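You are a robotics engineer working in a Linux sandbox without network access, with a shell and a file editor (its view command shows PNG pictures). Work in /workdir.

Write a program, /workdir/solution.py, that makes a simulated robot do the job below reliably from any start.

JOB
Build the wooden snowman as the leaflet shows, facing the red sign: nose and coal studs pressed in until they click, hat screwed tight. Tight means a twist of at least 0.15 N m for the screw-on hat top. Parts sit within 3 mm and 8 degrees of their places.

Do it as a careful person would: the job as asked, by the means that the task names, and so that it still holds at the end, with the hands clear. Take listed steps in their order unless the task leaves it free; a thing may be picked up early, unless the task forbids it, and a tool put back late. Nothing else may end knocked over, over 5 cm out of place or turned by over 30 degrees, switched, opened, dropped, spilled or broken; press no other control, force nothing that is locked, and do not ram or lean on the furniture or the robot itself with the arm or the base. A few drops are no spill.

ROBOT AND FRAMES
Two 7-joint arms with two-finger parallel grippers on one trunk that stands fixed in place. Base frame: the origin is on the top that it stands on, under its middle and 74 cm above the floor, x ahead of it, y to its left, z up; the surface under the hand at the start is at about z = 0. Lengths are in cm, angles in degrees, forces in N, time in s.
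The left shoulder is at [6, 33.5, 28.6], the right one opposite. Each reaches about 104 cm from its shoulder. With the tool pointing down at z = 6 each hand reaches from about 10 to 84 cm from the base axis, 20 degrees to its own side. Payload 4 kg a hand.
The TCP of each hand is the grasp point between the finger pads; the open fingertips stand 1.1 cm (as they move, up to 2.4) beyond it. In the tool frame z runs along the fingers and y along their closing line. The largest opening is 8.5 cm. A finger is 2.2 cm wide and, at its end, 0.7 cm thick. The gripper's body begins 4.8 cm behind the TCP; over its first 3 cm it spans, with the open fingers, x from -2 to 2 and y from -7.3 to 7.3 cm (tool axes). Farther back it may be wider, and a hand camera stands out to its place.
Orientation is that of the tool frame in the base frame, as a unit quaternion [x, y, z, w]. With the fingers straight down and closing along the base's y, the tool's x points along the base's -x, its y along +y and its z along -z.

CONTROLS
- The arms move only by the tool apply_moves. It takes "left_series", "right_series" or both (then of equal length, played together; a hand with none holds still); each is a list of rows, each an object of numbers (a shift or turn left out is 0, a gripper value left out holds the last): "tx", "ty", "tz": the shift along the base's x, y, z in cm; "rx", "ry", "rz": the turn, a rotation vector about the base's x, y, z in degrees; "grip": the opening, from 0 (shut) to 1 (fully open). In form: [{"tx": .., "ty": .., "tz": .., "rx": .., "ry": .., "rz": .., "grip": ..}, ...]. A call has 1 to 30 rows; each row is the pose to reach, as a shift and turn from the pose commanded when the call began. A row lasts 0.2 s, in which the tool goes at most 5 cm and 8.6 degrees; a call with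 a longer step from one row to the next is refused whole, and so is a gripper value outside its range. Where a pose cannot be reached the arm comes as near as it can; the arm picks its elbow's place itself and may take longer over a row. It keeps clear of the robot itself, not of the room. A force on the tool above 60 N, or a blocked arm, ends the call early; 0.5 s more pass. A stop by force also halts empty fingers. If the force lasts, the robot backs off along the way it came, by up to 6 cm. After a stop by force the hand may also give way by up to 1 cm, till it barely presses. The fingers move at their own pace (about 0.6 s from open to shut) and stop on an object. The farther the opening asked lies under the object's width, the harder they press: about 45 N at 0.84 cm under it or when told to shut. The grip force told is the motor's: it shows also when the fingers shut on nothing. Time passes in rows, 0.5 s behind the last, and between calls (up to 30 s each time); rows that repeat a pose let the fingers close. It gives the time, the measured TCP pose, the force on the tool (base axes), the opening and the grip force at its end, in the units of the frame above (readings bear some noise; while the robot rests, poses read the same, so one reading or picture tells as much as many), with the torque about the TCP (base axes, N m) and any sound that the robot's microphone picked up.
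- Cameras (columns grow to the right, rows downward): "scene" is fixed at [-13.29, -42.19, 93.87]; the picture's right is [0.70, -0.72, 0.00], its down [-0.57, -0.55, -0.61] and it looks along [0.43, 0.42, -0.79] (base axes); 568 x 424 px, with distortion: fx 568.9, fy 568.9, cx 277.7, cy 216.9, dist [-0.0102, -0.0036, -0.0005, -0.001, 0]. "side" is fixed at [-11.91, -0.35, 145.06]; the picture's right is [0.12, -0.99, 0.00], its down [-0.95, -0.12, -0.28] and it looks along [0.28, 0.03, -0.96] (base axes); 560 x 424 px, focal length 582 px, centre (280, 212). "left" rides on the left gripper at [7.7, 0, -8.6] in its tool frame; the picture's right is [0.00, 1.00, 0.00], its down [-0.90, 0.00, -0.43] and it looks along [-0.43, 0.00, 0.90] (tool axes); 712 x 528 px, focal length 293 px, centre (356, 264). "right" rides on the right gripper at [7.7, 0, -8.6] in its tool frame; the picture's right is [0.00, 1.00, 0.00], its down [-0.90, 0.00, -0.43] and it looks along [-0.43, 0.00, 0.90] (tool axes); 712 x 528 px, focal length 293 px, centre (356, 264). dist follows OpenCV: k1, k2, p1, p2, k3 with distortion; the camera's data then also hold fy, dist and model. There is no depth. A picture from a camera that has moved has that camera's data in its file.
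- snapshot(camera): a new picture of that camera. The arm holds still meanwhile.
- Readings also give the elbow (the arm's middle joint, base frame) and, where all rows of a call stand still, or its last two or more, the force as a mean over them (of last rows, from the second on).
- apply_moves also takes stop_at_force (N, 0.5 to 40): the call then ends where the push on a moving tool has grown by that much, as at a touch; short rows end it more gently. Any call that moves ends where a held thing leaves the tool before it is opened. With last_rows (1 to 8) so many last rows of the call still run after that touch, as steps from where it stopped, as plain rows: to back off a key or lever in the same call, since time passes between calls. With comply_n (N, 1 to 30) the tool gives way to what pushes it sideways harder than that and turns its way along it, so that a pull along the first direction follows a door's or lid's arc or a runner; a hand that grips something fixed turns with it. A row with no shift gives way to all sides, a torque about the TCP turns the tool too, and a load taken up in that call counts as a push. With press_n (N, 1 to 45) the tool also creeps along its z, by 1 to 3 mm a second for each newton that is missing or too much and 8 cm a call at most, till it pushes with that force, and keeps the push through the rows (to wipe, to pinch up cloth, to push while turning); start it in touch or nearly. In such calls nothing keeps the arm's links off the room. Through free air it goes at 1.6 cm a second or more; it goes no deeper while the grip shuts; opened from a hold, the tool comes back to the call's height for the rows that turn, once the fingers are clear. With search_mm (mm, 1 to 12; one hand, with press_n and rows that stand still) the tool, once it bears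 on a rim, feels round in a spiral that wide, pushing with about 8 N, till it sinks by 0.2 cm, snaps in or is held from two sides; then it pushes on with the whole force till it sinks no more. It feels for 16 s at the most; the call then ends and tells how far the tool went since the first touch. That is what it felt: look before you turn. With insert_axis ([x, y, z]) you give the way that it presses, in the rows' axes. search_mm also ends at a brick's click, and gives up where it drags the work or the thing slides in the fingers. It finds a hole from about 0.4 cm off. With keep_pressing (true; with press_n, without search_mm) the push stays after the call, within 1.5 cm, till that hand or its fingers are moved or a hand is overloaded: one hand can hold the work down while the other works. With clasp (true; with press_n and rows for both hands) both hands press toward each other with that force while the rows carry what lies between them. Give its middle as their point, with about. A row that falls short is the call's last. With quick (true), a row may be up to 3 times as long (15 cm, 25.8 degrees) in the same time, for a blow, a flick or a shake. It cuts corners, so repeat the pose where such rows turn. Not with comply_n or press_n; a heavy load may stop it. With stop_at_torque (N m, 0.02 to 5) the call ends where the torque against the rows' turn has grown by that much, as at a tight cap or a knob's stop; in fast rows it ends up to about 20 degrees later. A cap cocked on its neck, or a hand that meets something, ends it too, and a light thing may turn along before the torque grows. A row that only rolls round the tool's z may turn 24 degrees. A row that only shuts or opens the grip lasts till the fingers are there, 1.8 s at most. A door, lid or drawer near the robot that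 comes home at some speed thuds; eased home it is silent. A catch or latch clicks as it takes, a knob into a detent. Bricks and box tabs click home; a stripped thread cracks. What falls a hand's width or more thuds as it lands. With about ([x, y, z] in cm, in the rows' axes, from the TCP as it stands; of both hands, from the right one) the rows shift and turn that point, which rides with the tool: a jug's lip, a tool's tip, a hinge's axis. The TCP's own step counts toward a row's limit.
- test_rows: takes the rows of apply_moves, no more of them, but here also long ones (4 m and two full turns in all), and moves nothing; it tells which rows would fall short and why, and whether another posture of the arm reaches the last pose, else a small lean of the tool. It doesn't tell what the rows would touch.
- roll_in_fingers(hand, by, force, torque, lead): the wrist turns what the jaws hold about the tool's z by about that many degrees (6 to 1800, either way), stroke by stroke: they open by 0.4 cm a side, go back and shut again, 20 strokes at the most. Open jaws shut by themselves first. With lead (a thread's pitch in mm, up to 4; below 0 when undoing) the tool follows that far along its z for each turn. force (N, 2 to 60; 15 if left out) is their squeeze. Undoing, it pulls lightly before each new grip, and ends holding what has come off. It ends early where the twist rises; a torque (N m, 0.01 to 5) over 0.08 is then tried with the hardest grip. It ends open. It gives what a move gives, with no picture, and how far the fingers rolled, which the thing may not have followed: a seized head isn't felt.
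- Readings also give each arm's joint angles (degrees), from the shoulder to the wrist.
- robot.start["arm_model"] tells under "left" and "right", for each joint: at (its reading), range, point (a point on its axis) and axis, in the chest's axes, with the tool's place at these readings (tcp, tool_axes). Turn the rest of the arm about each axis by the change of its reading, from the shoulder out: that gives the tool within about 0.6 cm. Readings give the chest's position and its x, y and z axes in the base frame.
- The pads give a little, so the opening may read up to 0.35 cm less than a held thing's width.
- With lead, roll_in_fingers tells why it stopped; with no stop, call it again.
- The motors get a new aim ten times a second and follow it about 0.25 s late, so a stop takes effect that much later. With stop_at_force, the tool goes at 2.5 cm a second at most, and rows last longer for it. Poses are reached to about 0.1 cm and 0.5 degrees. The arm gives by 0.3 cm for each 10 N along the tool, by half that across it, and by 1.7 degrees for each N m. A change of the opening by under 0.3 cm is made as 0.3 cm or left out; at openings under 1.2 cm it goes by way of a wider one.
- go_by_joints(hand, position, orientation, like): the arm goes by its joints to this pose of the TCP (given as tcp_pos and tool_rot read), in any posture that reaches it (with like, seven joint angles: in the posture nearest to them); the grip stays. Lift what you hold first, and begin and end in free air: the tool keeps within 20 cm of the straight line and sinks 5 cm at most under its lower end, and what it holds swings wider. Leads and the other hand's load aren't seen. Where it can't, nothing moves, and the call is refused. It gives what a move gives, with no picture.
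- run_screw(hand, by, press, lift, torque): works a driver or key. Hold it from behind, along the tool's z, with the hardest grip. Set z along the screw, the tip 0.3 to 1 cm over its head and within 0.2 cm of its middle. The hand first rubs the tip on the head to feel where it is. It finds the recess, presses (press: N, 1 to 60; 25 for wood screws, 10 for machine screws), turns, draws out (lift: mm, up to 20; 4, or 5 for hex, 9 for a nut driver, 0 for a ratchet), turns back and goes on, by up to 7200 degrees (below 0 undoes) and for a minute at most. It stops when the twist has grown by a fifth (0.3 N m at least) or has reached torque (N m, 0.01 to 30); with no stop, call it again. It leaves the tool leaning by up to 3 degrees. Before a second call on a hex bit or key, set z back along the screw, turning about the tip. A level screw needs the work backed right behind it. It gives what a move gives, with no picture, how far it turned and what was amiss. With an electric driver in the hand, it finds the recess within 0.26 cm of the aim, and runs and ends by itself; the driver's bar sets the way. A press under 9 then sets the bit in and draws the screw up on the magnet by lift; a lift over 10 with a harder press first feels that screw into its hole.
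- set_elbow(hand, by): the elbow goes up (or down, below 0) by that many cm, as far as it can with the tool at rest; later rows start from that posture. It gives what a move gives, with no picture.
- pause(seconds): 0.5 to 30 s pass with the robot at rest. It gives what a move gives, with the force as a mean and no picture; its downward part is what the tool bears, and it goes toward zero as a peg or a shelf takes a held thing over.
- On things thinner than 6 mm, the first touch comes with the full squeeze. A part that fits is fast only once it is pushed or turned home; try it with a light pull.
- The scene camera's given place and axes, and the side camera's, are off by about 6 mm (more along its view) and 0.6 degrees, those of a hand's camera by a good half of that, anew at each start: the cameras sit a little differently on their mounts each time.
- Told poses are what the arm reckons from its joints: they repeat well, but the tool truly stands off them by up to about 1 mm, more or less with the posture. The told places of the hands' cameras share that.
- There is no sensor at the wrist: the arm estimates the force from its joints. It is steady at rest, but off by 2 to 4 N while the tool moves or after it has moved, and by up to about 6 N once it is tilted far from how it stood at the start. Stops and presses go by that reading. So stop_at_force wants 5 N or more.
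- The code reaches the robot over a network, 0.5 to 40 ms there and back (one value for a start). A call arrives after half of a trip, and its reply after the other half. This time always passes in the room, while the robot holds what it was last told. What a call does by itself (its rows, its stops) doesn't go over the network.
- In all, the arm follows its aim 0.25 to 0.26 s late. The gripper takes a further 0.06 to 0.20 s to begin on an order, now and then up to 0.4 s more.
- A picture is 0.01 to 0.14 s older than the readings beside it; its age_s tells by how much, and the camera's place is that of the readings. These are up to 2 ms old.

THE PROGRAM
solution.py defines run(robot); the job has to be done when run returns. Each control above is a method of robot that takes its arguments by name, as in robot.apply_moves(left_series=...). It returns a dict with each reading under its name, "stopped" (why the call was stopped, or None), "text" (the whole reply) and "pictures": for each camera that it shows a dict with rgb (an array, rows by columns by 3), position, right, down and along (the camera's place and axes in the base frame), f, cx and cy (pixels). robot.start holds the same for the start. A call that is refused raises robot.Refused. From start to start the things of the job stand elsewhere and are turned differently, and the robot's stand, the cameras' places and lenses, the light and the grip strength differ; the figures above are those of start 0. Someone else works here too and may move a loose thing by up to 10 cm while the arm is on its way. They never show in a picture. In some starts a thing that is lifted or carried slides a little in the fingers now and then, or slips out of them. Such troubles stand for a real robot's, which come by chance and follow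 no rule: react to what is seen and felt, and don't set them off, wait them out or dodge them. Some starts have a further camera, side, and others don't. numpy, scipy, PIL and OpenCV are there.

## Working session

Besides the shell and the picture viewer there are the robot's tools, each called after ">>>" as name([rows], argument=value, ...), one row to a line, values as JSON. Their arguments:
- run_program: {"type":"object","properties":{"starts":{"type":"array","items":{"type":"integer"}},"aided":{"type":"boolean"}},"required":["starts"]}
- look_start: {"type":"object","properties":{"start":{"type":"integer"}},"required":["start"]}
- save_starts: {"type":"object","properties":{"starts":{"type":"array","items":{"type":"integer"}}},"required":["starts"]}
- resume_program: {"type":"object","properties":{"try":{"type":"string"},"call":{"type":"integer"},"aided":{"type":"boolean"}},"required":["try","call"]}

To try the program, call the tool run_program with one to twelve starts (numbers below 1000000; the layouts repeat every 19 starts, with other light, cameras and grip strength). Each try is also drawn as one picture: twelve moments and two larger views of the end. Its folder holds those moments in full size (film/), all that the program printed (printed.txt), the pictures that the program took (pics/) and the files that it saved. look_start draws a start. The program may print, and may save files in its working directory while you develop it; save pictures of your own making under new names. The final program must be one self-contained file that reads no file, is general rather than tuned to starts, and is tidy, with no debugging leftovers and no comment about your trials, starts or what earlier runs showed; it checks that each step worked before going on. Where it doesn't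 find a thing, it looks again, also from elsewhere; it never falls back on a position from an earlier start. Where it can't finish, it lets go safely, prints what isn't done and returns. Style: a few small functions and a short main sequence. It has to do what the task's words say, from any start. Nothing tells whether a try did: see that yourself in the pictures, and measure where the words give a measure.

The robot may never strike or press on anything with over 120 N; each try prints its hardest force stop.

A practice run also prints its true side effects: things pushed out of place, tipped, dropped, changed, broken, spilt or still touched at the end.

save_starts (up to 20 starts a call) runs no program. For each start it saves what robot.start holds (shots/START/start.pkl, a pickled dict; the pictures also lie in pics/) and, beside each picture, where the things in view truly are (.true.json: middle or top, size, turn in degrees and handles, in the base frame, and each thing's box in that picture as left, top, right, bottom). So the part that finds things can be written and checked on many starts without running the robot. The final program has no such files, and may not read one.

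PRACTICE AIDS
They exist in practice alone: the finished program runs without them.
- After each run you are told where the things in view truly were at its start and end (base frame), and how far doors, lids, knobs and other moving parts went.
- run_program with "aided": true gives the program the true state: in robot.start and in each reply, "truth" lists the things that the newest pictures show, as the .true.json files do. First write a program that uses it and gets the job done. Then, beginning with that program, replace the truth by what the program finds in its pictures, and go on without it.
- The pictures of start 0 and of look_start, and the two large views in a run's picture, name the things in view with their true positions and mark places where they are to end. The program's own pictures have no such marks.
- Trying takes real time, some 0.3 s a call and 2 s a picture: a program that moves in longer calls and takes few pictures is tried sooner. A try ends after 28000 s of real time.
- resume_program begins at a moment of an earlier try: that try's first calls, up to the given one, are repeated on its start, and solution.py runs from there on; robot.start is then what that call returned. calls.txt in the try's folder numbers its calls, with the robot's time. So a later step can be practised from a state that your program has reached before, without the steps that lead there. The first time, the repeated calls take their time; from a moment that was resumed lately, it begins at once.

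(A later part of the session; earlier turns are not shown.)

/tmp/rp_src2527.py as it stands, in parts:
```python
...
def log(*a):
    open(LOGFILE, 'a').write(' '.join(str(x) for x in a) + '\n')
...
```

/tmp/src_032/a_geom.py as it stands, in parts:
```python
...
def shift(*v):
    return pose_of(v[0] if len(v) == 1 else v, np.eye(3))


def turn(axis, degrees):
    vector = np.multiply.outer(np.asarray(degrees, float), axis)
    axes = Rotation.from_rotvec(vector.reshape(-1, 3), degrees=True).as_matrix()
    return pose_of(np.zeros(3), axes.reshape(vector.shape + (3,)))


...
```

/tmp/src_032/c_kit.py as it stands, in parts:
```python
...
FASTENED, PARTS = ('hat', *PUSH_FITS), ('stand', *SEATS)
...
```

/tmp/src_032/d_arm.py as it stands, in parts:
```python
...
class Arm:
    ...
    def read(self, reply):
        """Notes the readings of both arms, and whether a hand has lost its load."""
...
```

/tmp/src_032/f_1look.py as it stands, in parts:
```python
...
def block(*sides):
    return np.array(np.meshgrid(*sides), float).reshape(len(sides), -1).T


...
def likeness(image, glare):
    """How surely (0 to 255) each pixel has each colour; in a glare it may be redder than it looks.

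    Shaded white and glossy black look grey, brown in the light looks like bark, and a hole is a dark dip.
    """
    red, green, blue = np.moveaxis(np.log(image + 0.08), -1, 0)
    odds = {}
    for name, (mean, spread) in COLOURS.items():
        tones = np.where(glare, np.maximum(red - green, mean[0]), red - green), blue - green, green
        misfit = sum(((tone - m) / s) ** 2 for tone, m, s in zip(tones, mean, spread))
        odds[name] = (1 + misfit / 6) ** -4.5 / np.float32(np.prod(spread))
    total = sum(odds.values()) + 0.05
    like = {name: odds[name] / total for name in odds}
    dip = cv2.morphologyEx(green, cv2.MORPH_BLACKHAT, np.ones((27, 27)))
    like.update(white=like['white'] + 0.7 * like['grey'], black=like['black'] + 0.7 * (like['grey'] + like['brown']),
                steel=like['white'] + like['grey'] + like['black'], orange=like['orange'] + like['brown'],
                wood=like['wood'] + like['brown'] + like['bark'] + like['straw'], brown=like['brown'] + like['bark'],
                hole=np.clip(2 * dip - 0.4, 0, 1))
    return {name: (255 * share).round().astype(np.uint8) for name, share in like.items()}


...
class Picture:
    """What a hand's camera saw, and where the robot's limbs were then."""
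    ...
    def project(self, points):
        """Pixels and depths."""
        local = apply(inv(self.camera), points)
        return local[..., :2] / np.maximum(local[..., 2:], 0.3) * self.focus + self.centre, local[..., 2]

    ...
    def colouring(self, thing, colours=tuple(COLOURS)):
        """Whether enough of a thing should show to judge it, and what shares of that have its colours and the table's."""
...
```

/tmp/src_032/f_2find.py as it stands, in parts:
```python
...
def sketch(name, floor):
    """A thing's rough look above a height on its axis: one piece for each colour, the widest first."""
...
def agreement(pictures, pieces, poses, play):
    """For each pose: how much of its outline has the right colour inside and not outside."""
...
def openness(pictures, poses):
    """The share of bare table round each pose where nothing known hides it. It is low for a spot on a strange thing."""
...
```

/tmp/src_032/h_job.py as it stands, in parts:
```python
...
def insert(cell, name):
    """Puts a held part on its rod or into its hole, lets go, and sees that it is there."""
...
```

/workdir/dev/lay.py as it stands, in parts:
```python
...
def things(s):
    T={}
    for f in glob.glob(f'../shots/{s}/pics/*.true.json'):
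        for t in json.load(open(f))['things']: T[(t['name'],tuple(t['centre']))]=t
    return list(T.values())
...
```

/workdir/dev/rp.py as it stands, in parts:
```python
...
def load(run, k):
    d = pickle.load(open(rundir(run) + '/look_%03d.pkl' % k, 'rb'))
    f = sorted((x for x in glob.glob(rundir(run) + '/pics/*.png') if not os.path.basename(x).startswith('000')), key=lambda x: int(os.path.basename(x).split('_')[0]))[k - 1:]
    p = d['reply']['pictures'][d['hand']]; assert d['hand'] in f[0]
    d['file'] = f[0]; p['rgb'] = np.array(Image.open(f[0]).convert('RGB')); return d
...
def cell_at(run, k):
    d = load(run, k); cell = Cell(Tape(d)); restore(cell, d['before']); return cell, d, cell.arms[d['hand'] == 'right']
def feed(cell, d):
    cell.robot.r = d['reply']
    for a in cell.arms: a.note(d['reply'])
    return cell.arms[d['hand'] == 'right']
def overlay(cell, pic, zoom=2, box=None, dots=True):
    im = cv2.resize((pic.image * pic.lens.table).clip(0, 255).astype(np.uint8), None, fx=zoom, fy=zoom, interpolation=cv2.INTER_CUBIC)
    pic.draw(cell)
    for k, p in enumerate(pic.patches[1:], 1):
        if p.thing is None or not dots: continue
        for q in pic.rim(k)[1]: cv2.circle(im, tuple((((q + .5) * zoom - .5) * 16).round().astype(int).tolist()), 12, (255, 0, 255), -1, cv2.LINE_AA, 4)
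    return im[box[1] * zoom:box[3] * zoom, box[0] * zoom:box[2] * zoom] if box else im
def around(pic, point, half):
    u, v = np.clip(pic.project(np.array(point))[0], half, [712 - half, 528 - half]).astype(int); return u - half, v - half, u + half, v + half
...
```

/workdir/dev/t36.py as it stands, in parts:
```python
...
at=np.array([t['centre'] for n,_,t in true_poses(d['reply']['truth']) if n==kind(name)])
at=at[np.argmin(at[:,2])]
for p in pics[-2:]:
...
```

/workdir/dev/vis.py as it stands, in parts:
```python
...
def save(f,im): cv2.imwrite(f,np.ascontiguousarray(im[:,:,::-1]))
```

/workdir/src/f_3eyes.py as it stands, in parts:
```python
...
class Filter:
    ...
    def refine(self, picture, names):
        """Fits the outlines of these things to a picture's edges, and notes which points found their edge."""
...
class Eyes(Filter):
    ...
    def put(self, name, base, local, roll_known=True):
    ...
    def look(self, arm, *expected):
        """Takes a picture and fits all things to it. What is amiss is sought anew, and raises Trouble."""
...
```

```bash
cd /workdir/runs; cat > ../dev/t54.py <<'E'
import glob,re,sys,numpy as np
rows=[]
for r in sorted(glob.glob('/workdir/runs/0[23]*/log.txt')):
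    L=open(r).read().split('\n'); name=None
    for i,l in enumerate(L):
        if l.startswith('>> insert'): name=l.split()[2]; s=None
        if 'search_mm' in l: s=l
        if l.startswith('   offset') and name in sys.argv[1:]:
            o=[float(x) for x in re.findall(r'-?\d+\.?\d*',l)]
            j=next((j for j in range(i,len(L)) if L[j].startswith('>>') and 'hold_stand' not in L[j]),len(L))
            tr=[x for x in L[i:j] if x.startswith('!!')]
            rows.append((r.split('/')[3],name,o,s and s[s.index('F'):s.index('w')]+s[s.index("3.5}")+4:][:130],tr))
z=np.array([r[2][2] for r in rows if not r[3] and not r[4]]); print(len(rows),'plain',len(z),np.percentile(z,[0,5,50,95,100]))
for r in rows:
    if r[3] or r[4]: print(*r)
E
python ../dev/t54.py stud1 stud2 nose; python ../dev/t54.py hat;  python ../dev/t54.py twig1 twig2 tree broom | cut -c1-220
```

```text
176 plain 127 [-0.5   -0.147  0.07   0.218  0.4  ]
021_start202 stud1 [-0.0, 0.0, -0.01, 0.9] None ['!! insert the left arm fell short']
021_start202 nose [0.04, 0.0, 0.11, 0.8] None ['!! insert the right arm fell short']
022_start302 nose [0.08, 0.11, 0.04, 3.1] F [-1.5 -5.9 -3.3]  {'the right tool went since the first touch': [0.98, -0.37, 0.08]} stopped in row 3 (right hand): it sank and bears again, or is  []
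022_start305 nose [-0.16, 0.28, 0.41, 1.1] None ['!! insert not where it should be: nose']
026_start312 stud1 [-0.03, 0.1, 0.24, 1.5] F [ 1.4 -1.3  1.6]  {'the right tool went since the first touch': [0.71, 0.14, 0.06]} stopped in row 3 (right hand): it sank and bears again, or is h []
026_start312 nose [-0.39, -0.34, -0.69, 3.4] F [-3.8 -2.3  0.2]  {'the right tool went since the first touch': [0.67, 0.5, 0.42]} stopped in row 3 (right hand): it sank and bears again, or is he ['!! insert the nose did not go in']
026_start313 stud2 [-0.18, -0.12, 0.28, 1.3] None ['!! insert not where it should be: stud2']
026_start314 stud2 [-0.39, -0.21, -0.31, 4.1] F [-6.9 -1.  -3.2]  {'the right tool went since the first touch': [0.98, -0.09, 0.44]} stopped in row 3 (right hand): it sank and bears again, or is  ['!! insert the stud did not go in']
026_start317 stud1 [0.02, -0.07, 0.16, 2.1] F [-4.1  2.2  1.1]  {'the right tool went since the first touch': [0.66, 0.17, 0.03]} stopped in row 3 (right hand): it sank and bears again, or is h []
026_start318 stud1 [-0.32, -0.06, -0.29, 4.7] F [-2.  -2.9 -3.4]  {'the right tool went since the first touch': [0.75, -0.54, 0.41]} stopped in row 3 (right hand): it sank and bears again, or is  ['!! insert not where it should be: stud1']
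026_start321 stud1 [0.22, 0.06, -0.28, 3.8] F [-6.2 -4.6 -5.7]  {'the right tool went since the first touch': [0.85, -0.52, 0.05]}   []
026_start321 stud2 [0.17, -0.11, -0.04, 1.1] F [-6.1 -6.6 -4.9]  {'the right tool went since the first touch': [0.38, -0.06, -0.09]}   []
026_start321 nose [-0.06, -0.08, 0.1, 0.3] None ['!! insert not where it should be: nose']
026_start321 nose [-0.07, -0.13, -0.7, 0.4] None ['!! insert the nose did not go in']
027_start312 stud1 [0.04, 0.11, 0.06, 1.5] F [-0.4 -0.8  1.9]  {'the right tool went since the first touch': [0.62, 0.18, 0.03]} stopped in row 3 (right hand): it sank and bears again, or is h []
027_start312 nose [0.07, -0.0, -0.21, 3.5] F [-5.9 -4.7 -1.2]  {'the right tool went since the first touch': [0.26, 0.03, 0.09]}   ['!! insert not where it should be: nose']
027_start312 nose [0.08, 0.0, -0.24, 1.2] F [-6.3 -6.7  2.1]  {'the left tool went since the first touch': [0.17, 0.06, -0.08]}   []
027_start318 nose [0.0, 0.14, -0.32, 2.6] F [-10.4  -2.7  -0.7]  {'the left tool went since the first touch': [0.35, -0.07, 0.08]}   ['!! insert the nose did not go in']
027_start324 stud1 [0.18, 0.16, -0.43, 3.3] F [-1.3  0.   3.2]  {'the right tool went since the first touch': [0.64, -0.04, -0.18]} stopped in row 3 (right hand): it sank and bears again, or is ['!! insert the stud did not go in']
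027_start324 stud1 [-0.02, 0.11, 0.11, 1.1] F [-2.7  1.2  1.1]  {'the right tool went since the first touch': [0.64, 0.18, 0.0]} stopped in row 3 (right hand): it sank and bears again, or is he []
027_start326 nose [0.06, 0.66, -0.36, 2.3] F [ 0.3 -0.4 -1.9]  {'the right tool went since the first touch': [0.59, -0.46, 0.16]} stopped in row 3 (right hand): it sank and bears again, or is  ['!! insert the nose did not go in']
027_start326 nose [0.02, 0.52, -0.23, 1.4] F [-5.3 -4.2 -3.4]  {'the right tool went since the first touch': [0.37, -0.33, 0.16]}   ['!! insert the nose did not go in']
027_start326 nose [0.01, 0.08, 0.09, 2.4] F [-1.4 -0.6 -0.9]  {'the right tool went since the first touch': [0.69, 0.25, -0.02]} stopped in row 3 (right hand): it sank and bears again, or is  []
027_start327 stud2 [0.06, 0.44, -0.52, 2.5] F [-1.5  0.3  1.4]  {'the right tool went since the first touch': [0.72, -0.45, 0.14]} stopped in row 3 (right hand): it sank and bears again, or is  ['!! insert the stud did not go in']
027_start327 stud2 [-0.03, 0.02, 0.1, 1.4] F [-2.9  0.4  0.8]  {'the right tool went since the first touch': [0.61, 0.26, 0.04]} stopped in row 3 (right hand): it sank and bears again, or is h []
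027_start327 nose [0.07, 0.03, -0.01, 1.5] F [-3.5 -1.5  0.4]  {'the right tool went since the first touch': [0.58, 0.24, -0.02]} stopped in row 3 (right hand): it sank and bears again, or is  []
027_start329 stud1 [0.23, -0.19, -0.34, 2.1] F [-8.  -2.8 -0.9]  {'the right tool went since the first touch': [0.42, 0.24, -0.26]}   ['!! insert the stud did not go in']
027_start329 stud1 [-0.01, -0.0, 0.2, 1.9] F [-1.6 -0.9  1.6]  {'the right tool went since the first touch': [0.57, 0.18, 0.02]} stopped in row 3 (right hand): it sank and bears again, or is h []
027_start330 stud1 [0.1, 0.03, -0.13, 2.0] F [-0.4 -0.2 -2.3]  {'the right tool went since the first touch': [0.23, 0.04, -0.02]} stopped in row 3 (right hand): it sank and bears again, or is  []
029_start407 stud1 [0.01, -0.08, -0.17, 2.7] F [-9.5 -4.6 -2.6]  {'the right tool went since the first touch': [0.24, 0.19, 0.09]}   []
029_start413 stud1 [-0.01, 0.05, 0.03, 1.5] F [-0.8  3.   0.3]  {'the right tool went since the first touch': [0.66, 0.12, 0.02]} stopped in row 3 (right hand): it sank and bears again, or is h []
029_start415 stud1 [0.05, -0.01, -0.25, 1.9] F [-5.8 -4.2  1.6]  {'the right tool went since the first touch': [0.27, 0.17, 0.0]}   ['!! insert the stud did not go in']
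029_start415 nose [0.02, 0.06, -0.05, 1.6] F [-2.  -4.8 -1.9]  {'the right tool went since the first touch': [0.64, 0.19, -0.03]} stopped in row 3 (right hand): it sank and bears again, or is  []
029_start416 nose [0.02, 0.06, 0.06, 2.0] F [-3.6  0.3  0.5]  {'the right tool went since the first touch': [0.68, 0.21, -0.03]} stopped in row 3 (right hand): it sank and bears again, or is  []
029_start418 stud2 [0.05, 0.09, -0.24, 2.0] F [ 0.3  1.3 -4.2]  {'the right tool went since the first touch': [0.39, 0.03, 0.0]} stopped in row 3 (right hand): it sank and bears again, or is he []
032_start414 stud1 [0.02, 0.08, 0.07, 2.1] F [-2.1  1.2 -0.3]  {'the right tool went since the first touch': [0.69, 0.13, 0.06]} stopped in row 3 (right hand): it sank and bears again, or is h []
032_start420 nose [0.04, -0.02, -0.26, 2.0] F [ -8.3 -11.3  -7.2]  {'the right tool went since the first touch': [0.23, 0.11, 0.02]}   ['!! insert the nose did not go in']
032_start421 stud1 [0.0, 0.02, -0.25, 2.9] F [ -1.8  -9.2 -10.6]  {'the right tool went since the first touch': [0.41, 0.05, 0.0]}   ['!! insert not where it should be: stud1']
032_start422 nose [0.08, 0.03, -0.11, 1.4] F [-7.6 -7.5 -4.1]  {'the right tool went since the first touch': [0.18, 0.05, 0.14]}   []
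032_start424 stud2 [-0.11, 0.15, 0.33, 3.1] F [1.5 0.3 0.1]  {'the right tool went since the first touch': [0.8, 0.03, 0.11]} stopped in row 3 (right hand): it sank and bears again, or is he []
032_start424 nose [0.07, -0.04, -0.27, 4.0] F [-5.8 -8.9 -3.8]  {'the right tool went since the first touch': [0.32, 0.04, 0.01]}   ['!! insert the nose did not go in']
032_start424 nose [0.02, -0.03, 0.4, 0.7] None ['!! insert not where it should be: nose']
032_start424 nose [0.01, -0.04, -0.0, 1.8] F [-0.4 -1.4 -2.1]  {'the right tool went since the first touch': [0.62, 0.21, 0.0]} stopped in row 3 (right hand): it sank and bears again, or is he []
032_start425 stud1 [-0.02, 0.09, 0.05, 1.9] F [-2.7  2.5 -0.5]  {'the right tool went since the first touch': [0.68, 0.14, 0.03]} stopped in row 3 (right hand): it sank and bears again, or is h []
032_start426 stud1 [0.01, 0.12, -0.01, 2.3] F [-0.6  1.2  0.3]  {'the right tool went since the first touch': [0.86, 0.13, 0.07]} stopped in row 3 (right hand): it sank and bears again, or is h []
032_start426 nose [0.08, 0.01, -0.02, 1.7] F [ 0.1  0.9 -1.2]  {'the right tool went since the first touch': [0.7, 0.2, -0.01]} stopped in row 3 (right hand): it sank and bears again, or is he []
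032_start427 stud1 [0.03, 0.12, 0.05, 2.5] F [-3.5 -0.4  1. ]  {'the right tool went since the first touch': [0.77, 0.12, 0.08]} stopped in row 3 (right hand): it sank and bears again, or is h []
032_start428 stud1 [-0.01, 0.05, 0.1, 2.5] F [-2.7  1.5  0.8]  {'the right tool went since the first touch': [0.74, 0.17, 0.04]} stopped in row 3 (right hand): it sank and bears again, or is h []
032_start429 stud2 [-0.02, 0.05, 0.08, 1.8] F [-0.6 -3.  -0.4]  {'the right tool went since the first touch': [0.68, 0.2, 0.02]} stopped in row 3 (right hand): it sank and bears again, or is he []
63 plain 60 [0.66  0.68  0.75  0.851 1.14 ]
021_start9 hat [-0.02, -0.02, 0.75, 0.3] None ['!! insert the right arm fell short']
022_start309 hat [0.0, -0.03, 0.76, 0.3] None ['!! hold_stand there is no free way for the left arm']
022_start309 hat [-0.0, -0.06, 0.8, 0.3] None ['!! hold_stand there is no free way for the left arm']
197 plain 156 [-0.28  -0.01   0.06   0.235  0.38 ]
021_start202 twig1 [-0.15, 0.13, 0.07, 1.1] None ['!! insert the left arm fell short']
021_start202 twig2 [0.03, 0.01, 0.04, 0.3] None ['!! insert the right arm fell short']
021_start202 twig1 [0.04, -0.1, 0.05, 0.3] None ['!! insert the left arm fell short']
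022_start302 tree [0.01, 0.09, 0.17, 0.2] F [-2.4 -3.1  0.3]  {'the right tool went since the first touch': [-0.1, -0.04, -1.16]} stopped in row 3 (right hand): it sank and bears again, or is []
022_start307 tree [-0.07, 0.02, 0.16, 1.1] F [-3.5  1.   7.9]  {'the left tool went since the first touch': [0.48, -0.05, -0.01]}   []
026_start312 broom [-0.86, -0.25, 1.06, 4.1] F [4.2 1.1 7. ]  {'the right tool went since the first touch': [-0.17, -0.02, -0.27]}   ['!! insert the broom did not go in']
026_start312 broom [0.09, 0.39, 1.3, 4.1] F [3.  0.5 8.1]  {'the right tool went since the first touch': [-0.06, -0.1, -0.29]}   ['!! insert the broom did not go in']
026_start312 broom [0.06, 0.27, 1.25, 4.3] F [ 3.7 -0.2  8.4]  {'the right tool went since the first touch': [-0.01, -0.16, -0.28]}   ['!! insert the broom did not go in']
026_start317 broom [0.06, 0.01, -0.0, 2.1] F [-4.2  3.1  6.4]  {'the right tool went since the first touch': [0.16, -0.19, -0.19]}   []
026_start321 broom [0.08, -0.02, -0.15, 0.4] F [3.5 1.7 2.3]  {'the right tool went since the first touch': [-0.09, -0.04, -0.39]}   []
026_start321 tree [0.35, -0.16, 0.06, 0.4] F [0.9 0.3 7. ]  {'the left tool went since the first touch': [0.83, -0.15, -0.01]}   []
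026_start322 tree [-0.0, -0.0, 0.13, 0.3] F [ 4.1 -5.8  9. ]  {'the right tool went since the first touch': [-0.83, -0.17, -0.01]}   []
026_start323 tree [0.1, -0.05, 0.11, 0.3] F [-0.3  1.   1.7]  {'the right tool went since the first touch': [-0.04, -0.01, -0.89]} stopped in row 3 (right hand): it sank and bears again, or i []
027_start325 broom [0.22, -0.7, 0.1, 3.1] None ['!! insert the broom did not go in']
027_start325 broom [0.16, -0.59, 0.22, 2.9] None ['!! insert the broom did not go in']
027_start325 broom [-0.03, 0.0, -0.06, 1.8] F [-0.7  0.4  8.4]  {'the right tool went since the first touch': [-0.03, -0.22, -0.34]}   []
027_start325 tree [0.02, 0.05, -0.01, 0.8] F [-7.5  4.7 11.2]  {'the left tool went since the first touch': [0.7, 0.68, 0.0]}   []
027_start326 tree [0.06, 0.1, 0.19, 0.8] F [-0.5  0.8  0.7]  {'the right tool went since the first touch': [-0.02, -0.01, -0.93]} stopped in row 3 (right hand): it sank and bears again, or i []
027_start328 tree [0.25, 0.09, 0.01, 1.5] F [ 3.4 -0.1  6.2]  {'the left tool went since the first touch': [0.91, 0.25, 0.01]}   []
027_start329 tree [0.07, -0.13, 0.28, 0.6] F [ 2.5 -5.1  6.9]  {'the left tool went since the first touch': [-0.69, -0.5, -0.01]}   []
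027_start330 tree [0.15, -0.02, 0.11, 1.0] F [-0.9 -2.1  1.1]  {'the left tool went since the first touch': [-0.02, 0.02, -0.93]} stopped in row 3 (left hand): it sank and bears again, or is h []
029_start400 tree [-0.04, -0.11, 0.07, 0.8] F [-4.9  6.1  8.4]  {'the left tool went since the first touch': [0.84, 0.42, -0.01]}   []
029_start402 tree [0.03, 0.04, 0.12, 0.2] F [1.3 1.4 0. ]  {'the right tool went since the first touch': [-0.01, 0.01, -1.11]} stopped in row 3 (right hand): it sank and bears again, or is []
029_start404 tree [-0.11, -0.18, 0.06, 0.4] F [-3.1 -0.2  2.3]  {'the right tool went since the first touch': [0.03, 0.04, -0.87]} stopped in row 3 (right hand): it sank and bears again, or is  []
029_start407 tree [0.04, -0.1, 0.13, 0.7] F [0.3 1.7 7.9]  {'the left tool went since the first touch': [-0.21, -0.33, 0.0]}   []
029_start409 tree [0.08, 0.01, 0.38, 0.9] F [1.2 2.4 1.9]  {'the right tool went since the first touch': [-0.01, -0.1, -0.9]} stopped in row 3 (right hand): it sank and bears again, or is  []
029_start413 tree [1.29, -0.12, 0.08, 0.5] F [-4.5  5.4  7.9]  {'the left tool went since the first touch': [0.52, 0.37, -0.03]}   ['!! insert the tree did not go in']
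029_start413 tree [-0.1, -0.12, 0.11, 1.3] F [-6.3  5.8  9.6]  {'the left tool went since the first touch': [0.78, 0.34, 0.01]}   []
029_start418 twig2 [0.17, -0.13, -0.21, 1.1] F [ 3.3  0.5 -0.2]  {'the left tool went since the first touch': [0.63, -0.95, -1.04]} stopped in row 3 (left hand): it sank and bears again, or is h []
032_start414 tree [0.34, -0.0, -0.04, 0.5] F [-5.5 -2.5 10.8]  {'the right tool went since the first touch': [-0.42, 0.31, -0.07]}   []
032_start414 tree [0.11, -0.13, 0.17, 0.2] F [-0.3  1.5  1. ]  {'the right tool went since the first touch': [-0.08, 0.06, -1.09]} stopped in row 3 (right hand): it sank and bears again, or is []
032_start414 tree [0.05, -0.04, 0.15, 0.1] F [-2.5  2.8  7.8]  {'the left tool went since the first touch': [0.12, -0.17, -0.09]}   []
032_start419 tree [-0.04, -0.12, 0.16, 0.6] F [ 0.5 -1.5  1.9]  {'the left tool went since the first touch': [-0.03, -0.02, -0.81]} stopped in row 3 (left hand): it sank and bears again, or is  []
032_start420 broom [-0.0, 0.04, 0.07, 0.1] F [-0.7  1.   1.5]  {'the right tool went since the first touch': [0.03, -0.04, -1.17]} stopped in row 3 (right hand): it sank and bears again, or is []
032_start420 tree [-0.03, -0.09, 0.09, 0.9] F [-8.   6.7  9.8]  {'the left tool went since the first touch': [1.0, 0.6, 0.0]}   []
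032_start424 tree [-0.08, -0.1, 0.15, 0.9] F [ 1.2 -3.4 -0.5]  {'the left tool went since the first touch': [-0.06, 0.02, -0.81]} stopped in row 3 (left hand): it sank and bears again, or is h []
032_start425 broom [-0.01, 0.03, -0.01, 0.2] F [-4.   0.3  7.3]  {'the right tool went since the first touch': [0.08, -0.01, -0.15]}   []
032_start425 tree [-0.07, 0.01, 0.3, 0.5] F [-3.2  6.4  9.2]  {'the left tool went since the first touch': [0.93, 0.39, 0.0]}   []
032_start427 tree [0.05, -0.04, 0.14, 0.2] F [0.7 2.8 6.9]  {'the left tool went since the first touch': [0.15, -0.08, -0.01]}   []
032_start428 tree [0.06, 0.09, 0.3, 0.8] F [ 0.2 -0.3  0.8]  {'the right tool went since the first touch': [-0.05, -0.08, -0.93]} stopped in row 3 (right hand): it sank and bears again, or i []
032_start429 tree [-0.05, -0.0, 0.18, 0.1] F [1.2 0.9 0.2]  {'the right tool went since the first touch': [0.07, -0.04, -1.09]} stopped in row 3 (right hand): it sank and bears again, or is []
```

```bash
cd /workdir/dev; export OMP_NUM_THREADS=1; python t36.py 032:421 stud1 83 84; grep -h "press_n': 9}" -B1 ../runs/032_start42[5-7]/log.txt | cut -c1-200 | head -24
```

```text
[27.8, 14.1, 2.8] 155.0 180 ['-0.1', '-0.0', '-0.1', '-0.1']
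[29.0, -23.6, 0.7] 76.0 90 ['-0.0', '-0.0', '-0.0', '-0.0']
90 1.19 [41.54 33.18  0.73] [-0.4   0.92 -0.03] ['1.1', '-0.0']
115 1.07 [41.31 33.07  0.96] [-0.24  0.89 -0.39] ['1.1', '-0.0']
180 1.08 [40.94 33.34  1.  ] [-0.  0. -1.] ['1.1', '-0.0']
[570] 1213s apply r [30.72 11.17  9.67] F [-2.8  4.7 -0.7] w 1.36 [ 22  67  -2 112 -90  81 -92] {'stop_at_force': 8}   
[571] 1214s apply r [30.93 11.26  9.66] F [-10.4  -1.3  -0.4] w 1.36 [ 22  67  -2 111 -90  81 -93] {'press_n': 9}   
--
[635] 1324s apply r [31.69 11.45 15.13] F [-3.   2.8 -1.2] w 1.28 [  26   52    0   99  110  -75 -125] {'stop_at_force': 8}   
[636] 1325s apply r [31.94 11.55 15.13] F [-6.1 -1.9  0. ] w 1.28 [  26   52    0   98  111  -76 -126] {'press_n': 9}   
--
[682] 1448s apply r [29.88 18.3   9.84] F [-0.9  3.3  0.3] w 1.37 [ 35  61   0 114  73 -74  85] {'stop_at_force': 8}   
[683] 1449s apply r [30.02 18.35  9.86] F [-8.3 -6.2  1.5] w 1.37 [ 35  61   0 113  74 -73  83] {'press_n': 9}   
--
[538] 1148s apply r [29.88  9.96  9.94] F [-2.   0.3 -2.5] w 1.35 [ 23  61   0 116  89 -75  86] {'stop_at_force': 8}   
[539] 1149s apply r [30.02 10.01  9.95] F [-7.2 -4.  -1.5] w 1.35 [ 23  61   0 116  90 -75  86] {'press_n': 9}   
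--
[808] 1722s apply l [29.23 11.86 16.52] F [-6.4 -3.1  1.1] w 1.0 [ 33  19   2 116 -14  56 138] {'stop_at_force': 8}   
[809] 1723s apply l [29.26 11.89 16.55] F [-7.3 -2.7  2.1] w 1.0 [ 33  19   2 116 -14  57 138] {'press_n': 9}   
```

View /tmp/a.png

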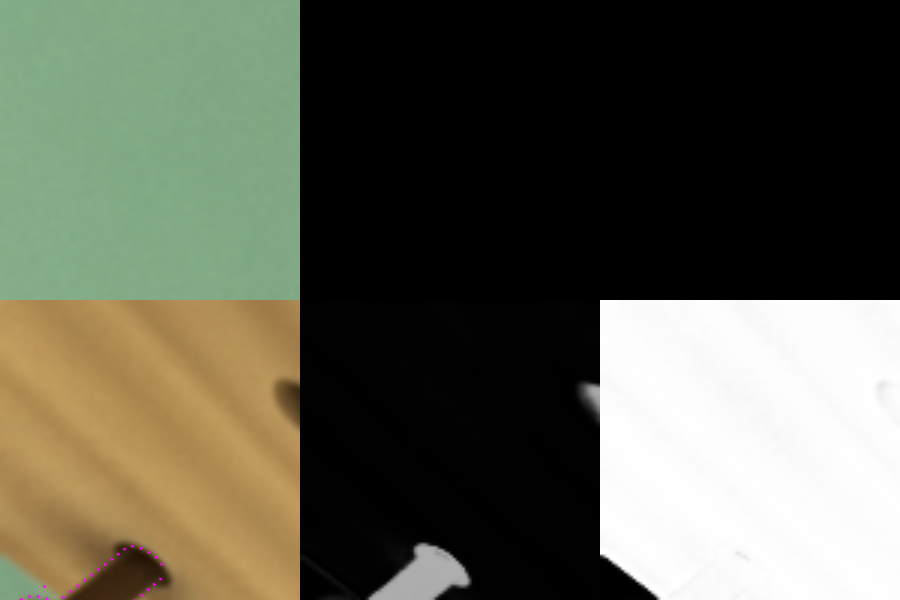

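```bash
cd /workdir/dev; export OMP_NUM_THREADS=1; sed -i 's/^at=at\[np.argmin(at\[:,2\])\]/at=at[np.argmin(norm(at-eval(os.environ.get("NEAR","[30,0,-99]")),axis=1))]/' t36.py; NEAR='[27.8,14.1,2.8]' python t36.py 032:421 stud1 83 84; cp /tmp/a.png /tmp/b.png;  NEAR='[27.8,14.1,2.8]' python t36.py 032:421 stud1 82
```

```text
[27.8, 14.1, 2.8] 155.0 180 ['-0.1', '-0.0', '-0.1', '-0.1']
[29.0, -23.6, 0.7] 76.0 90 ['-0.0', '-0.0', '-0.0', '-0.0']
90 1.19 [41.54 33.18  0.73] [-0.4   0.92 -0.03] ['1.1', '-0.0']
115 1.07 [41.31 33.07  0.96] [-0.24  0.89 -0.39] ['1.1', '-0.0']
180 1.08 [40.94 33.34  1.  ] [-0.  0. -1.] ['1.1', '-0.0']
[27.8, 14.1, 2.8] 155.0 180 ['0.5', '0.6', '0.5', '0.5']
[29.0, -23.6, 0.7] 76.0 90 ['-0.0', '-0.0', '-0.0', '-0.0']
90 1.26 [28.01 13.23  2.5 ] [-1.    0.02  0.04] ['1.1', '-0.0']
115 1.26 [28.   13.35  2.79] [-0.75  0.46 -0.47] ['1.3', '-0.0']
180 0.88 [27.86 14.24  2.8 ] [-0.  0. -1.] ['0.9', '-0.0']
```

View /tmp/b.png

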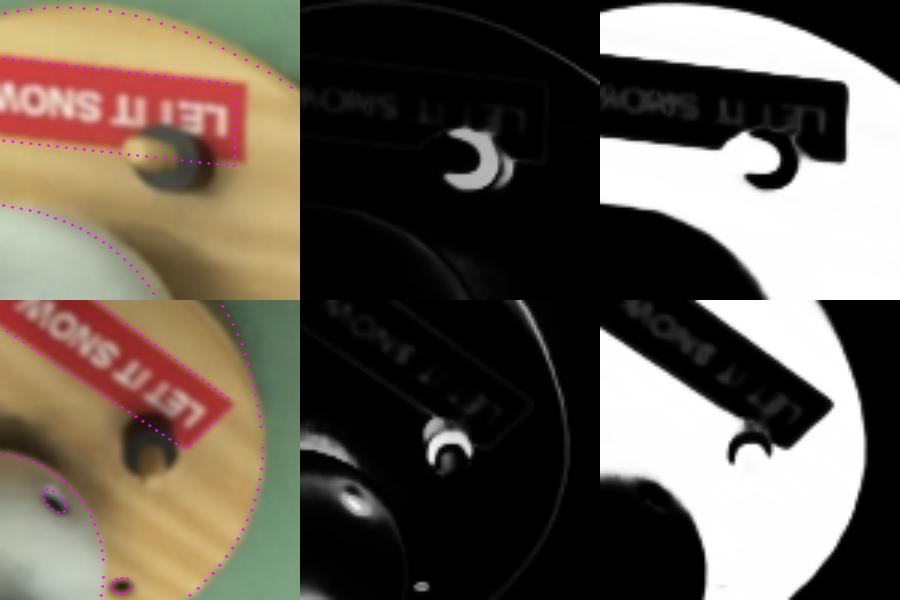

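```bash
cd /workdir/dev; export OMP_NUM_THREADS=1; cat > t55.py <<'E'
import rp
from rp import *
rp.log=lambda *a:None
run='032:421'
for k in (83,84):
    cell,d,arm=cell_at(run,k); pic=Picture(cell,arm,cell.eyes.lenses[arm]); cell.eyes.refine(pic,('board',*PARTS))
    u,v=pic.project(np.array([27.8,14.1,2.3]))[0].round().astype(int)
    r,g,b=np.moveaxis(np.log(pic.image+.08),-1,0)
    cut=lambda a:a[v-12:v+13:3,u-12:u+13:3]
    print(k,'raw g'); print(np.hstack([cut(r-g),cut(b-g),cut(g)]).round(1))
E
python t55.py
```

```text
83 raw g
[[ 0.5  0.9  1.   0.5  0.9  0.6  0.4  0.6  1.   0.1  0.2  0.1  0.2  0.1  0.2  0.2  0.1  0.1  0.1 -0.5 -0.5  0.1 -0.4  0.   0.2  0.  -0.6]
 [ 0.6  0.6  0.5  0.4  0.6  0.5  0.4  0.6  1.1  0.1  0.1  0.1  0.1  0.1  0.1  0.1  0.1  0.2 -0.2 -0.6 -0.6 -0.5 -0.5 -0.1  0.1 -0.1 -0.6]
 [ 0.5  0.3  0.3  0.2  0.2  0.3  0.4  0.8  1.1 -0.1 -0.1  0.   0.1  0.1  0.1  0.1  0.1  0.2 -0.2 -0.4 -0.5 -0.5 -0.6 -0.5 -0.5 -0.6 -0.7]
 [ 0.4  0.4  0.4  0.3  0.3  0.2  0.4  0.9  1.  -0.2 -0.2 -0.2 -0.1  0.   0.1  0.1  0.1  0.1  0.2  0.1 -0.1 -0.2 -0.5 -0.6 -0.8 -1.3 -1. ]
 [ 0.4  0.4  0.4  0.4  0.4  0.2  0.3  0.7  1.  -0.1 -0.2 -0.2 -0.2 -0.1  0.1  0.1  0.   0.   0.3  0.1 -0.1 -0.2 -0.4 -0.7 -0.7 -1.3 -1.3]
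 [ 0.4  0.4  0.4  0.4  0.4  0.2  0.3  0.5  0.6 -0.2 -0.2 -0.2 -0.3 -0.1  0.1  0.1 -0.1 -0.2  0.  -0.1 -0.2 -0.4 -0.5 -0.7 -0.7 -1.2 -1.2]
 [ 0.4  0.3  0.3  0.3  0.3  0.2  0.3  0.5  0.5 -0.1 -0.  -0.  -0.1  0.   0.1  0.1 -0.1 -0.2 -0.4 -0.5 -0.5 -0.6 -0.7 -0.7 -0.8 -1.2 -1. ]
 [ 0.4  0.3  0.2  0.2  0.2  0.2  0.3  0.4  0.4 -0.1  0.   0.1  0.1  0.1  0.1 -0.1 -0.2 -0.2  0.  -0.5 -0.6 -0.6 -0.6 -0.7 -0.9 -1.  -0.7]
 [ 0.4  0.4  0.3  0.3  0.3  0.4  0.4  0.4  0.4 -0.1 -0.1 -0.1 -0.  -0.  -0.1 -0.2 -0.2 -0.1  0.1  0.  -0.2 -0.4 -0.5 -0.6 -0.6 -0.6 -0.4]]
84 raw g
[[ 0.7  1.1  1.3  1.1  0.6  0.6  0.5  0.4  0.5 -0.1  0.1  0.2  0.2  0.1  0.1  0.1  0.1  0.2 -0.5 -1.  -1.1 -1.  -0.3 -0.3 -0.2  0.  -0. ]
 [ 0.4  0.6  0.9  1.1  1.   0.7  0.5  0.6  0.9 -0.2 -0.1 -0.   0.1  0.1  0.1  0.1  0.1  0.1 -0.3 -0.5 -0.9 -1.3 -1.3 -0.8 -0.2 -0.2 -0.7]
 [ 0.4  0.4  0.6  0.7  0.7  0.7  0.9  1.1  0.6 -0.2 -0.2 -0.3 -0.1  0.   0.   0.1  0.2  0.2 -0.3 -0.5 -1.3 -1.6 -1.6 -1.6 -1.2 -0.9 -0.1]
 [ 0.4  0.4  0.5  0.4  0.4  0.4  0.8  1.1  1.1 -0.2 -0.3 -0.2  0.   0.1  0.1  0.1  0.1  0.2 -0.3 -0.9 -1.5 -1.4 -1.3 -1.3 -1.3 -0.9 -0.7]
 [ 0.4  0.4  0.3  0.2  0.3  0.2  0.5  1.   1.2 -0.1 -0.2  0.   0.1  0.1  0.1  0.1  0.1  0.1 -0.2 -0.9 -1.2 -1.1 -1.1 -1.1 -1.1 -0.9 -0.9]
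 [ 0.4  0.4  0.2  0.4  0.4  0.4  0.3  0.6  0.6 -0.1 -0.1  0.1 -0.1 -0.1 -0.   0.1 -0.1 -0.2 -0.1 -0.8 -1.1 -1.  -0.8 -0.8 -1.  -0.4 -0.3]
 [ 0.4  0.4  0.3  0.5  0.5  0.4  0.3  0.4  0.4 -0.2 -0.1  0.  -0.2 -0.3 -0.1 -0.  -0.1 -0.2 -0.2 -0.7 -1.1 -0.8 -0.7 -0.5 -1.  -0.3 -0. ]
 [ 0.4  0.4  0.4  0.4  0.5  0.4  0.4  0.4  0.4 -0.2 -0.1 -0.1 -0.2 -0.3 -0.2 -0.2 -0.2 -0.2 -0.2 -0.4 -1.1 -0.7 -0.5 -0.3 -0.5  0.   0. ]
 [ 0.4  0.4  0.4  0.4  0.4  0.4  0.4  0.4  0.4 -0.2 -0.2 -0.2 -0.3 -0.2 -0.2 -0.1 -0.2 -0.2 -0.1 -0.1 -0.3 -0.5 -0.2 -0.   0.1  0.1  0.1]]
```

```bash
cd /workdir/dev; export OMP_NUM_THREADS=1; python - <<'E'
import sys; sys.path.insert(0,'/workdir/dev'); from sub import sub
sub('f_1look.py',"""    like.update(white=like['white'] + 0.7 * like['grey'], black=like['black'] + 0.7 * (like['grey'] + like['brown']),
""","""    dark = np.clip(-4 * (green + 1), 0, 1) * (red > green)
    like.update(white=like['white'] + 0.7 * like['grey'],
                black=np.maximum(like['black'] + 0.7 * (like['grey'] + like['brown']), dark),
""")
E
export NEAR='[27.8,14.1,2.8]'; python t36.py 032:421 stud1 82;  python t36.py 032:421 stud1 85 86 87 88 89 90;  python t36.py 032:421 stud1 91 92; python t36.py 032:421 stud1 83 84; cat t41.py; grep -l -E 'not where it should be: (stud|nose)|search (stud|nose)' ../runs/0[23]*/log.txt
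```

```text
[27.8, 14.1, 2.8] 155.0 180 ['1.3', '1.4', '1.3', '1.3']
[29.0, -23.6, 0.7] 76.0 90 ['-0.0', '-0.0', '-0.0', '-0.0']
90 1.84 [28.02 13.32  2.5 ] [-1.    0.03  0.01] ['1.7', '-0.0']
115 1.67 [27.72 12.8   2.73] [-0.68  0.65 -0.33] ['1.8', '-0.0']
180 1.73 [27.86 14.23  2.8 ] [-0.  0. -1.] ['1.7', '-0.0']
[27.8, 14.1, 2.8] 155.0 180 ['-0.4', '-0.4', '-0.4', '-0.3']
[29.0, -23.6, 0.7] 76.0 90 ['-1.0', '-1.0', '1.0', '-1.3']
90 1.52 [ 68.24 -10.58   0.85] [ 0.09 -0.97 -0.21] ['1.4', '-0.0']
115 1.39 [ 68.26 -10.62   0.88] [ 0.13 -0.96 -0.26] ['1.4', '-0.0']
180 1.26 [ 68.39 -10.84   1.  ] [-0.  0. -1.] ['1.3', '-0.0']
[27.8, 14.1, 2.8] 155.0 180 ['-0.0', '-0.0', '-0.0', '-0.0']
[29.0, -23.6, 0.7] 76.0 90 ['0.1', '-0.6', '-0.0', '0.9']
90 1.52 [ 38.38 -24.7    0.72] [ 0.97 -0.22 -0.02] ['1.1', '1.2']
115 1.33 [ 38.69 -24.77   1.05] [ 0.7   0.28 -0.66] ['1.3', '-0.0']
180 0.98 [ 38.46 -24.92   1.  ] [-0.  0. -1.] ['1.0', '-0.0']
[27.8, 14.1, 2.8] 155.0 180 ['0.6', '0.5', '0.5', '0.5']
[29.0, -23.6, 0.7] 76.0 90 ['-0.0', '-0.0', '-0.0', '-0.0']
90 1.23 [41.57 33.17  0.69] [-0.49  0.86  0.17] ['1.1', '-0.0']
115 1.11 [40.49 33.19  0.97] [ 0.79  0.43 -0.43] ['1.1', '-0.0']
180 1.08 [40.94 33.34  1.  ] [-0.  0. -1.] ['1.1', '-0.0']
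import rp
from rp import *
rp.log=lambda *a:None
for run in sys.argv[1:]:
    cell,d,arm=cell_at(run,1)
    for k in range(1,7): d=load(run,k); cell.eyes.look(feed(cell,d))
    rec={}; old=rp.locate
    def loc(cell,pictures,name,handled):
        f=old(cell,pictures,name,handled); rec[name]=f.merit; return f
    rp.locate=loc; t=time.time(); cell.eyes.find(6); rp.locate=old
    T=[t_ for k in range(1,7) for t_ in load(run,k)['reply']['truth']]; E=errors(cell,T)
    print(run,'%.0fs'%(time.time()-t),*['%s %.1f/%.1f/%.0f'%(n,rec[n],*( (norm(E[n][0]),E[n][1]) if n in E else (-1,0))) for n in ('tree','broom','twig1','twig2','nose','stud1','stud2')],flush=True)
../runs/021_start13/log.txt
../runs/021_start202/log.txt
../runs/021_start9/log.txt
../runs/022_start302/log.txt
../runs/022_start303/log.txt
../runs/022_start305/log.txt
../runs/022_start306/log.txt
../runs/022_start309/log.txt
../runs/022_start310/log.txt
../runs/026_start312/log.txt
../runs/026_start313/log.txt
../runs/026_start314/log.txt
../runs/026_start315/log.txt
../runs/026_start318/log.txt
../runs/026_start320/log.txt
../runs/026_start321/log.txt
../runs/026_start323/log.txt
../runs/027_start312/log.txt
../runs/027_start315/log.txt
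../runs/027_start324/log.txt
../runs/027_start328/log.txt
../runs/029_start400/log.txt
../runs/029_start402/log.txt
../runs/029_start407/log.txt
../runs/029_start416/log.txt
../runs/029_start418/log.txt
../runs/032_start419/log.txt
../runs/032_start421/log.txt
../runs/032_start424/log.txt
../runs/032_start426/log.txt
../runs/032_start427/log.txt
```

View /tmp/a.png

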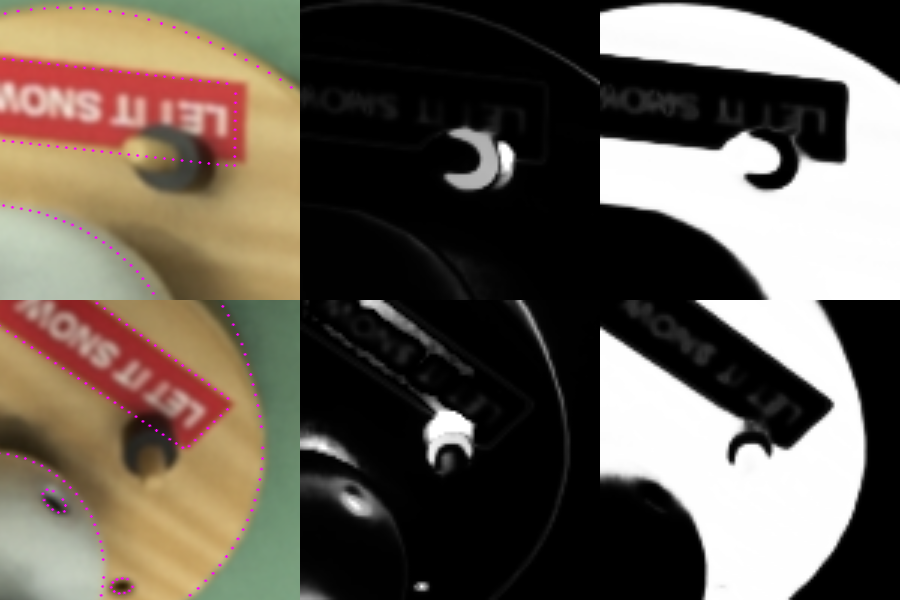

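```bash
cd /workdir/dev; export OMP_NUM_THREADS=1; cat > t56.py <<'E'
import rp
from rp import *
rp.log=lambda *a:None
run='032:421'; ks=[83,84]; name='stud1'
cell,d,arm=cell_at(run,ks[0])
for k in ks: cell.eyes.look(feed(cell,load(run,k)))
pics=cell.eyes.pictures[-2:]
P=shift(block(np.arange(27.3,28.5,.05),np.arange(13.6,14.7,.05),3.8))@turn(Y,180)
for ps in (pics[:1],pics[1:],pics):
    m=agreement(ps,sketch(name,0),P,.05); i=m.argmax(); print(m[i],P[i,:3,3],openness(ps,P[i:i+1]))
cell.eyes.put(name,None,P[i]); ims=[]
for p in pics:
    b=around(p,P[i,:3,3],25); ims.append(overlay(cell,p,10,b)); print(p.colouring(cell.things[name]))
vis.save('/tmp/a.png',np.hstack(ims))
E
python t56.py
```

```text
1.4648566176601172 [27.85 14.2   3.8 ] [1.]
0.9658048165614006 [27.85 14.15  3.8 ] [1.]
1.5997026309664695 [27.85 14.2   3.8 ] [1.]
(np.True_, np.float64(0.568455882352059), np.float64(6.127450980382583e-15))
(np.True_, np.float64(0.6797243843292727), np.float64(8.506656458660464e-15))
```

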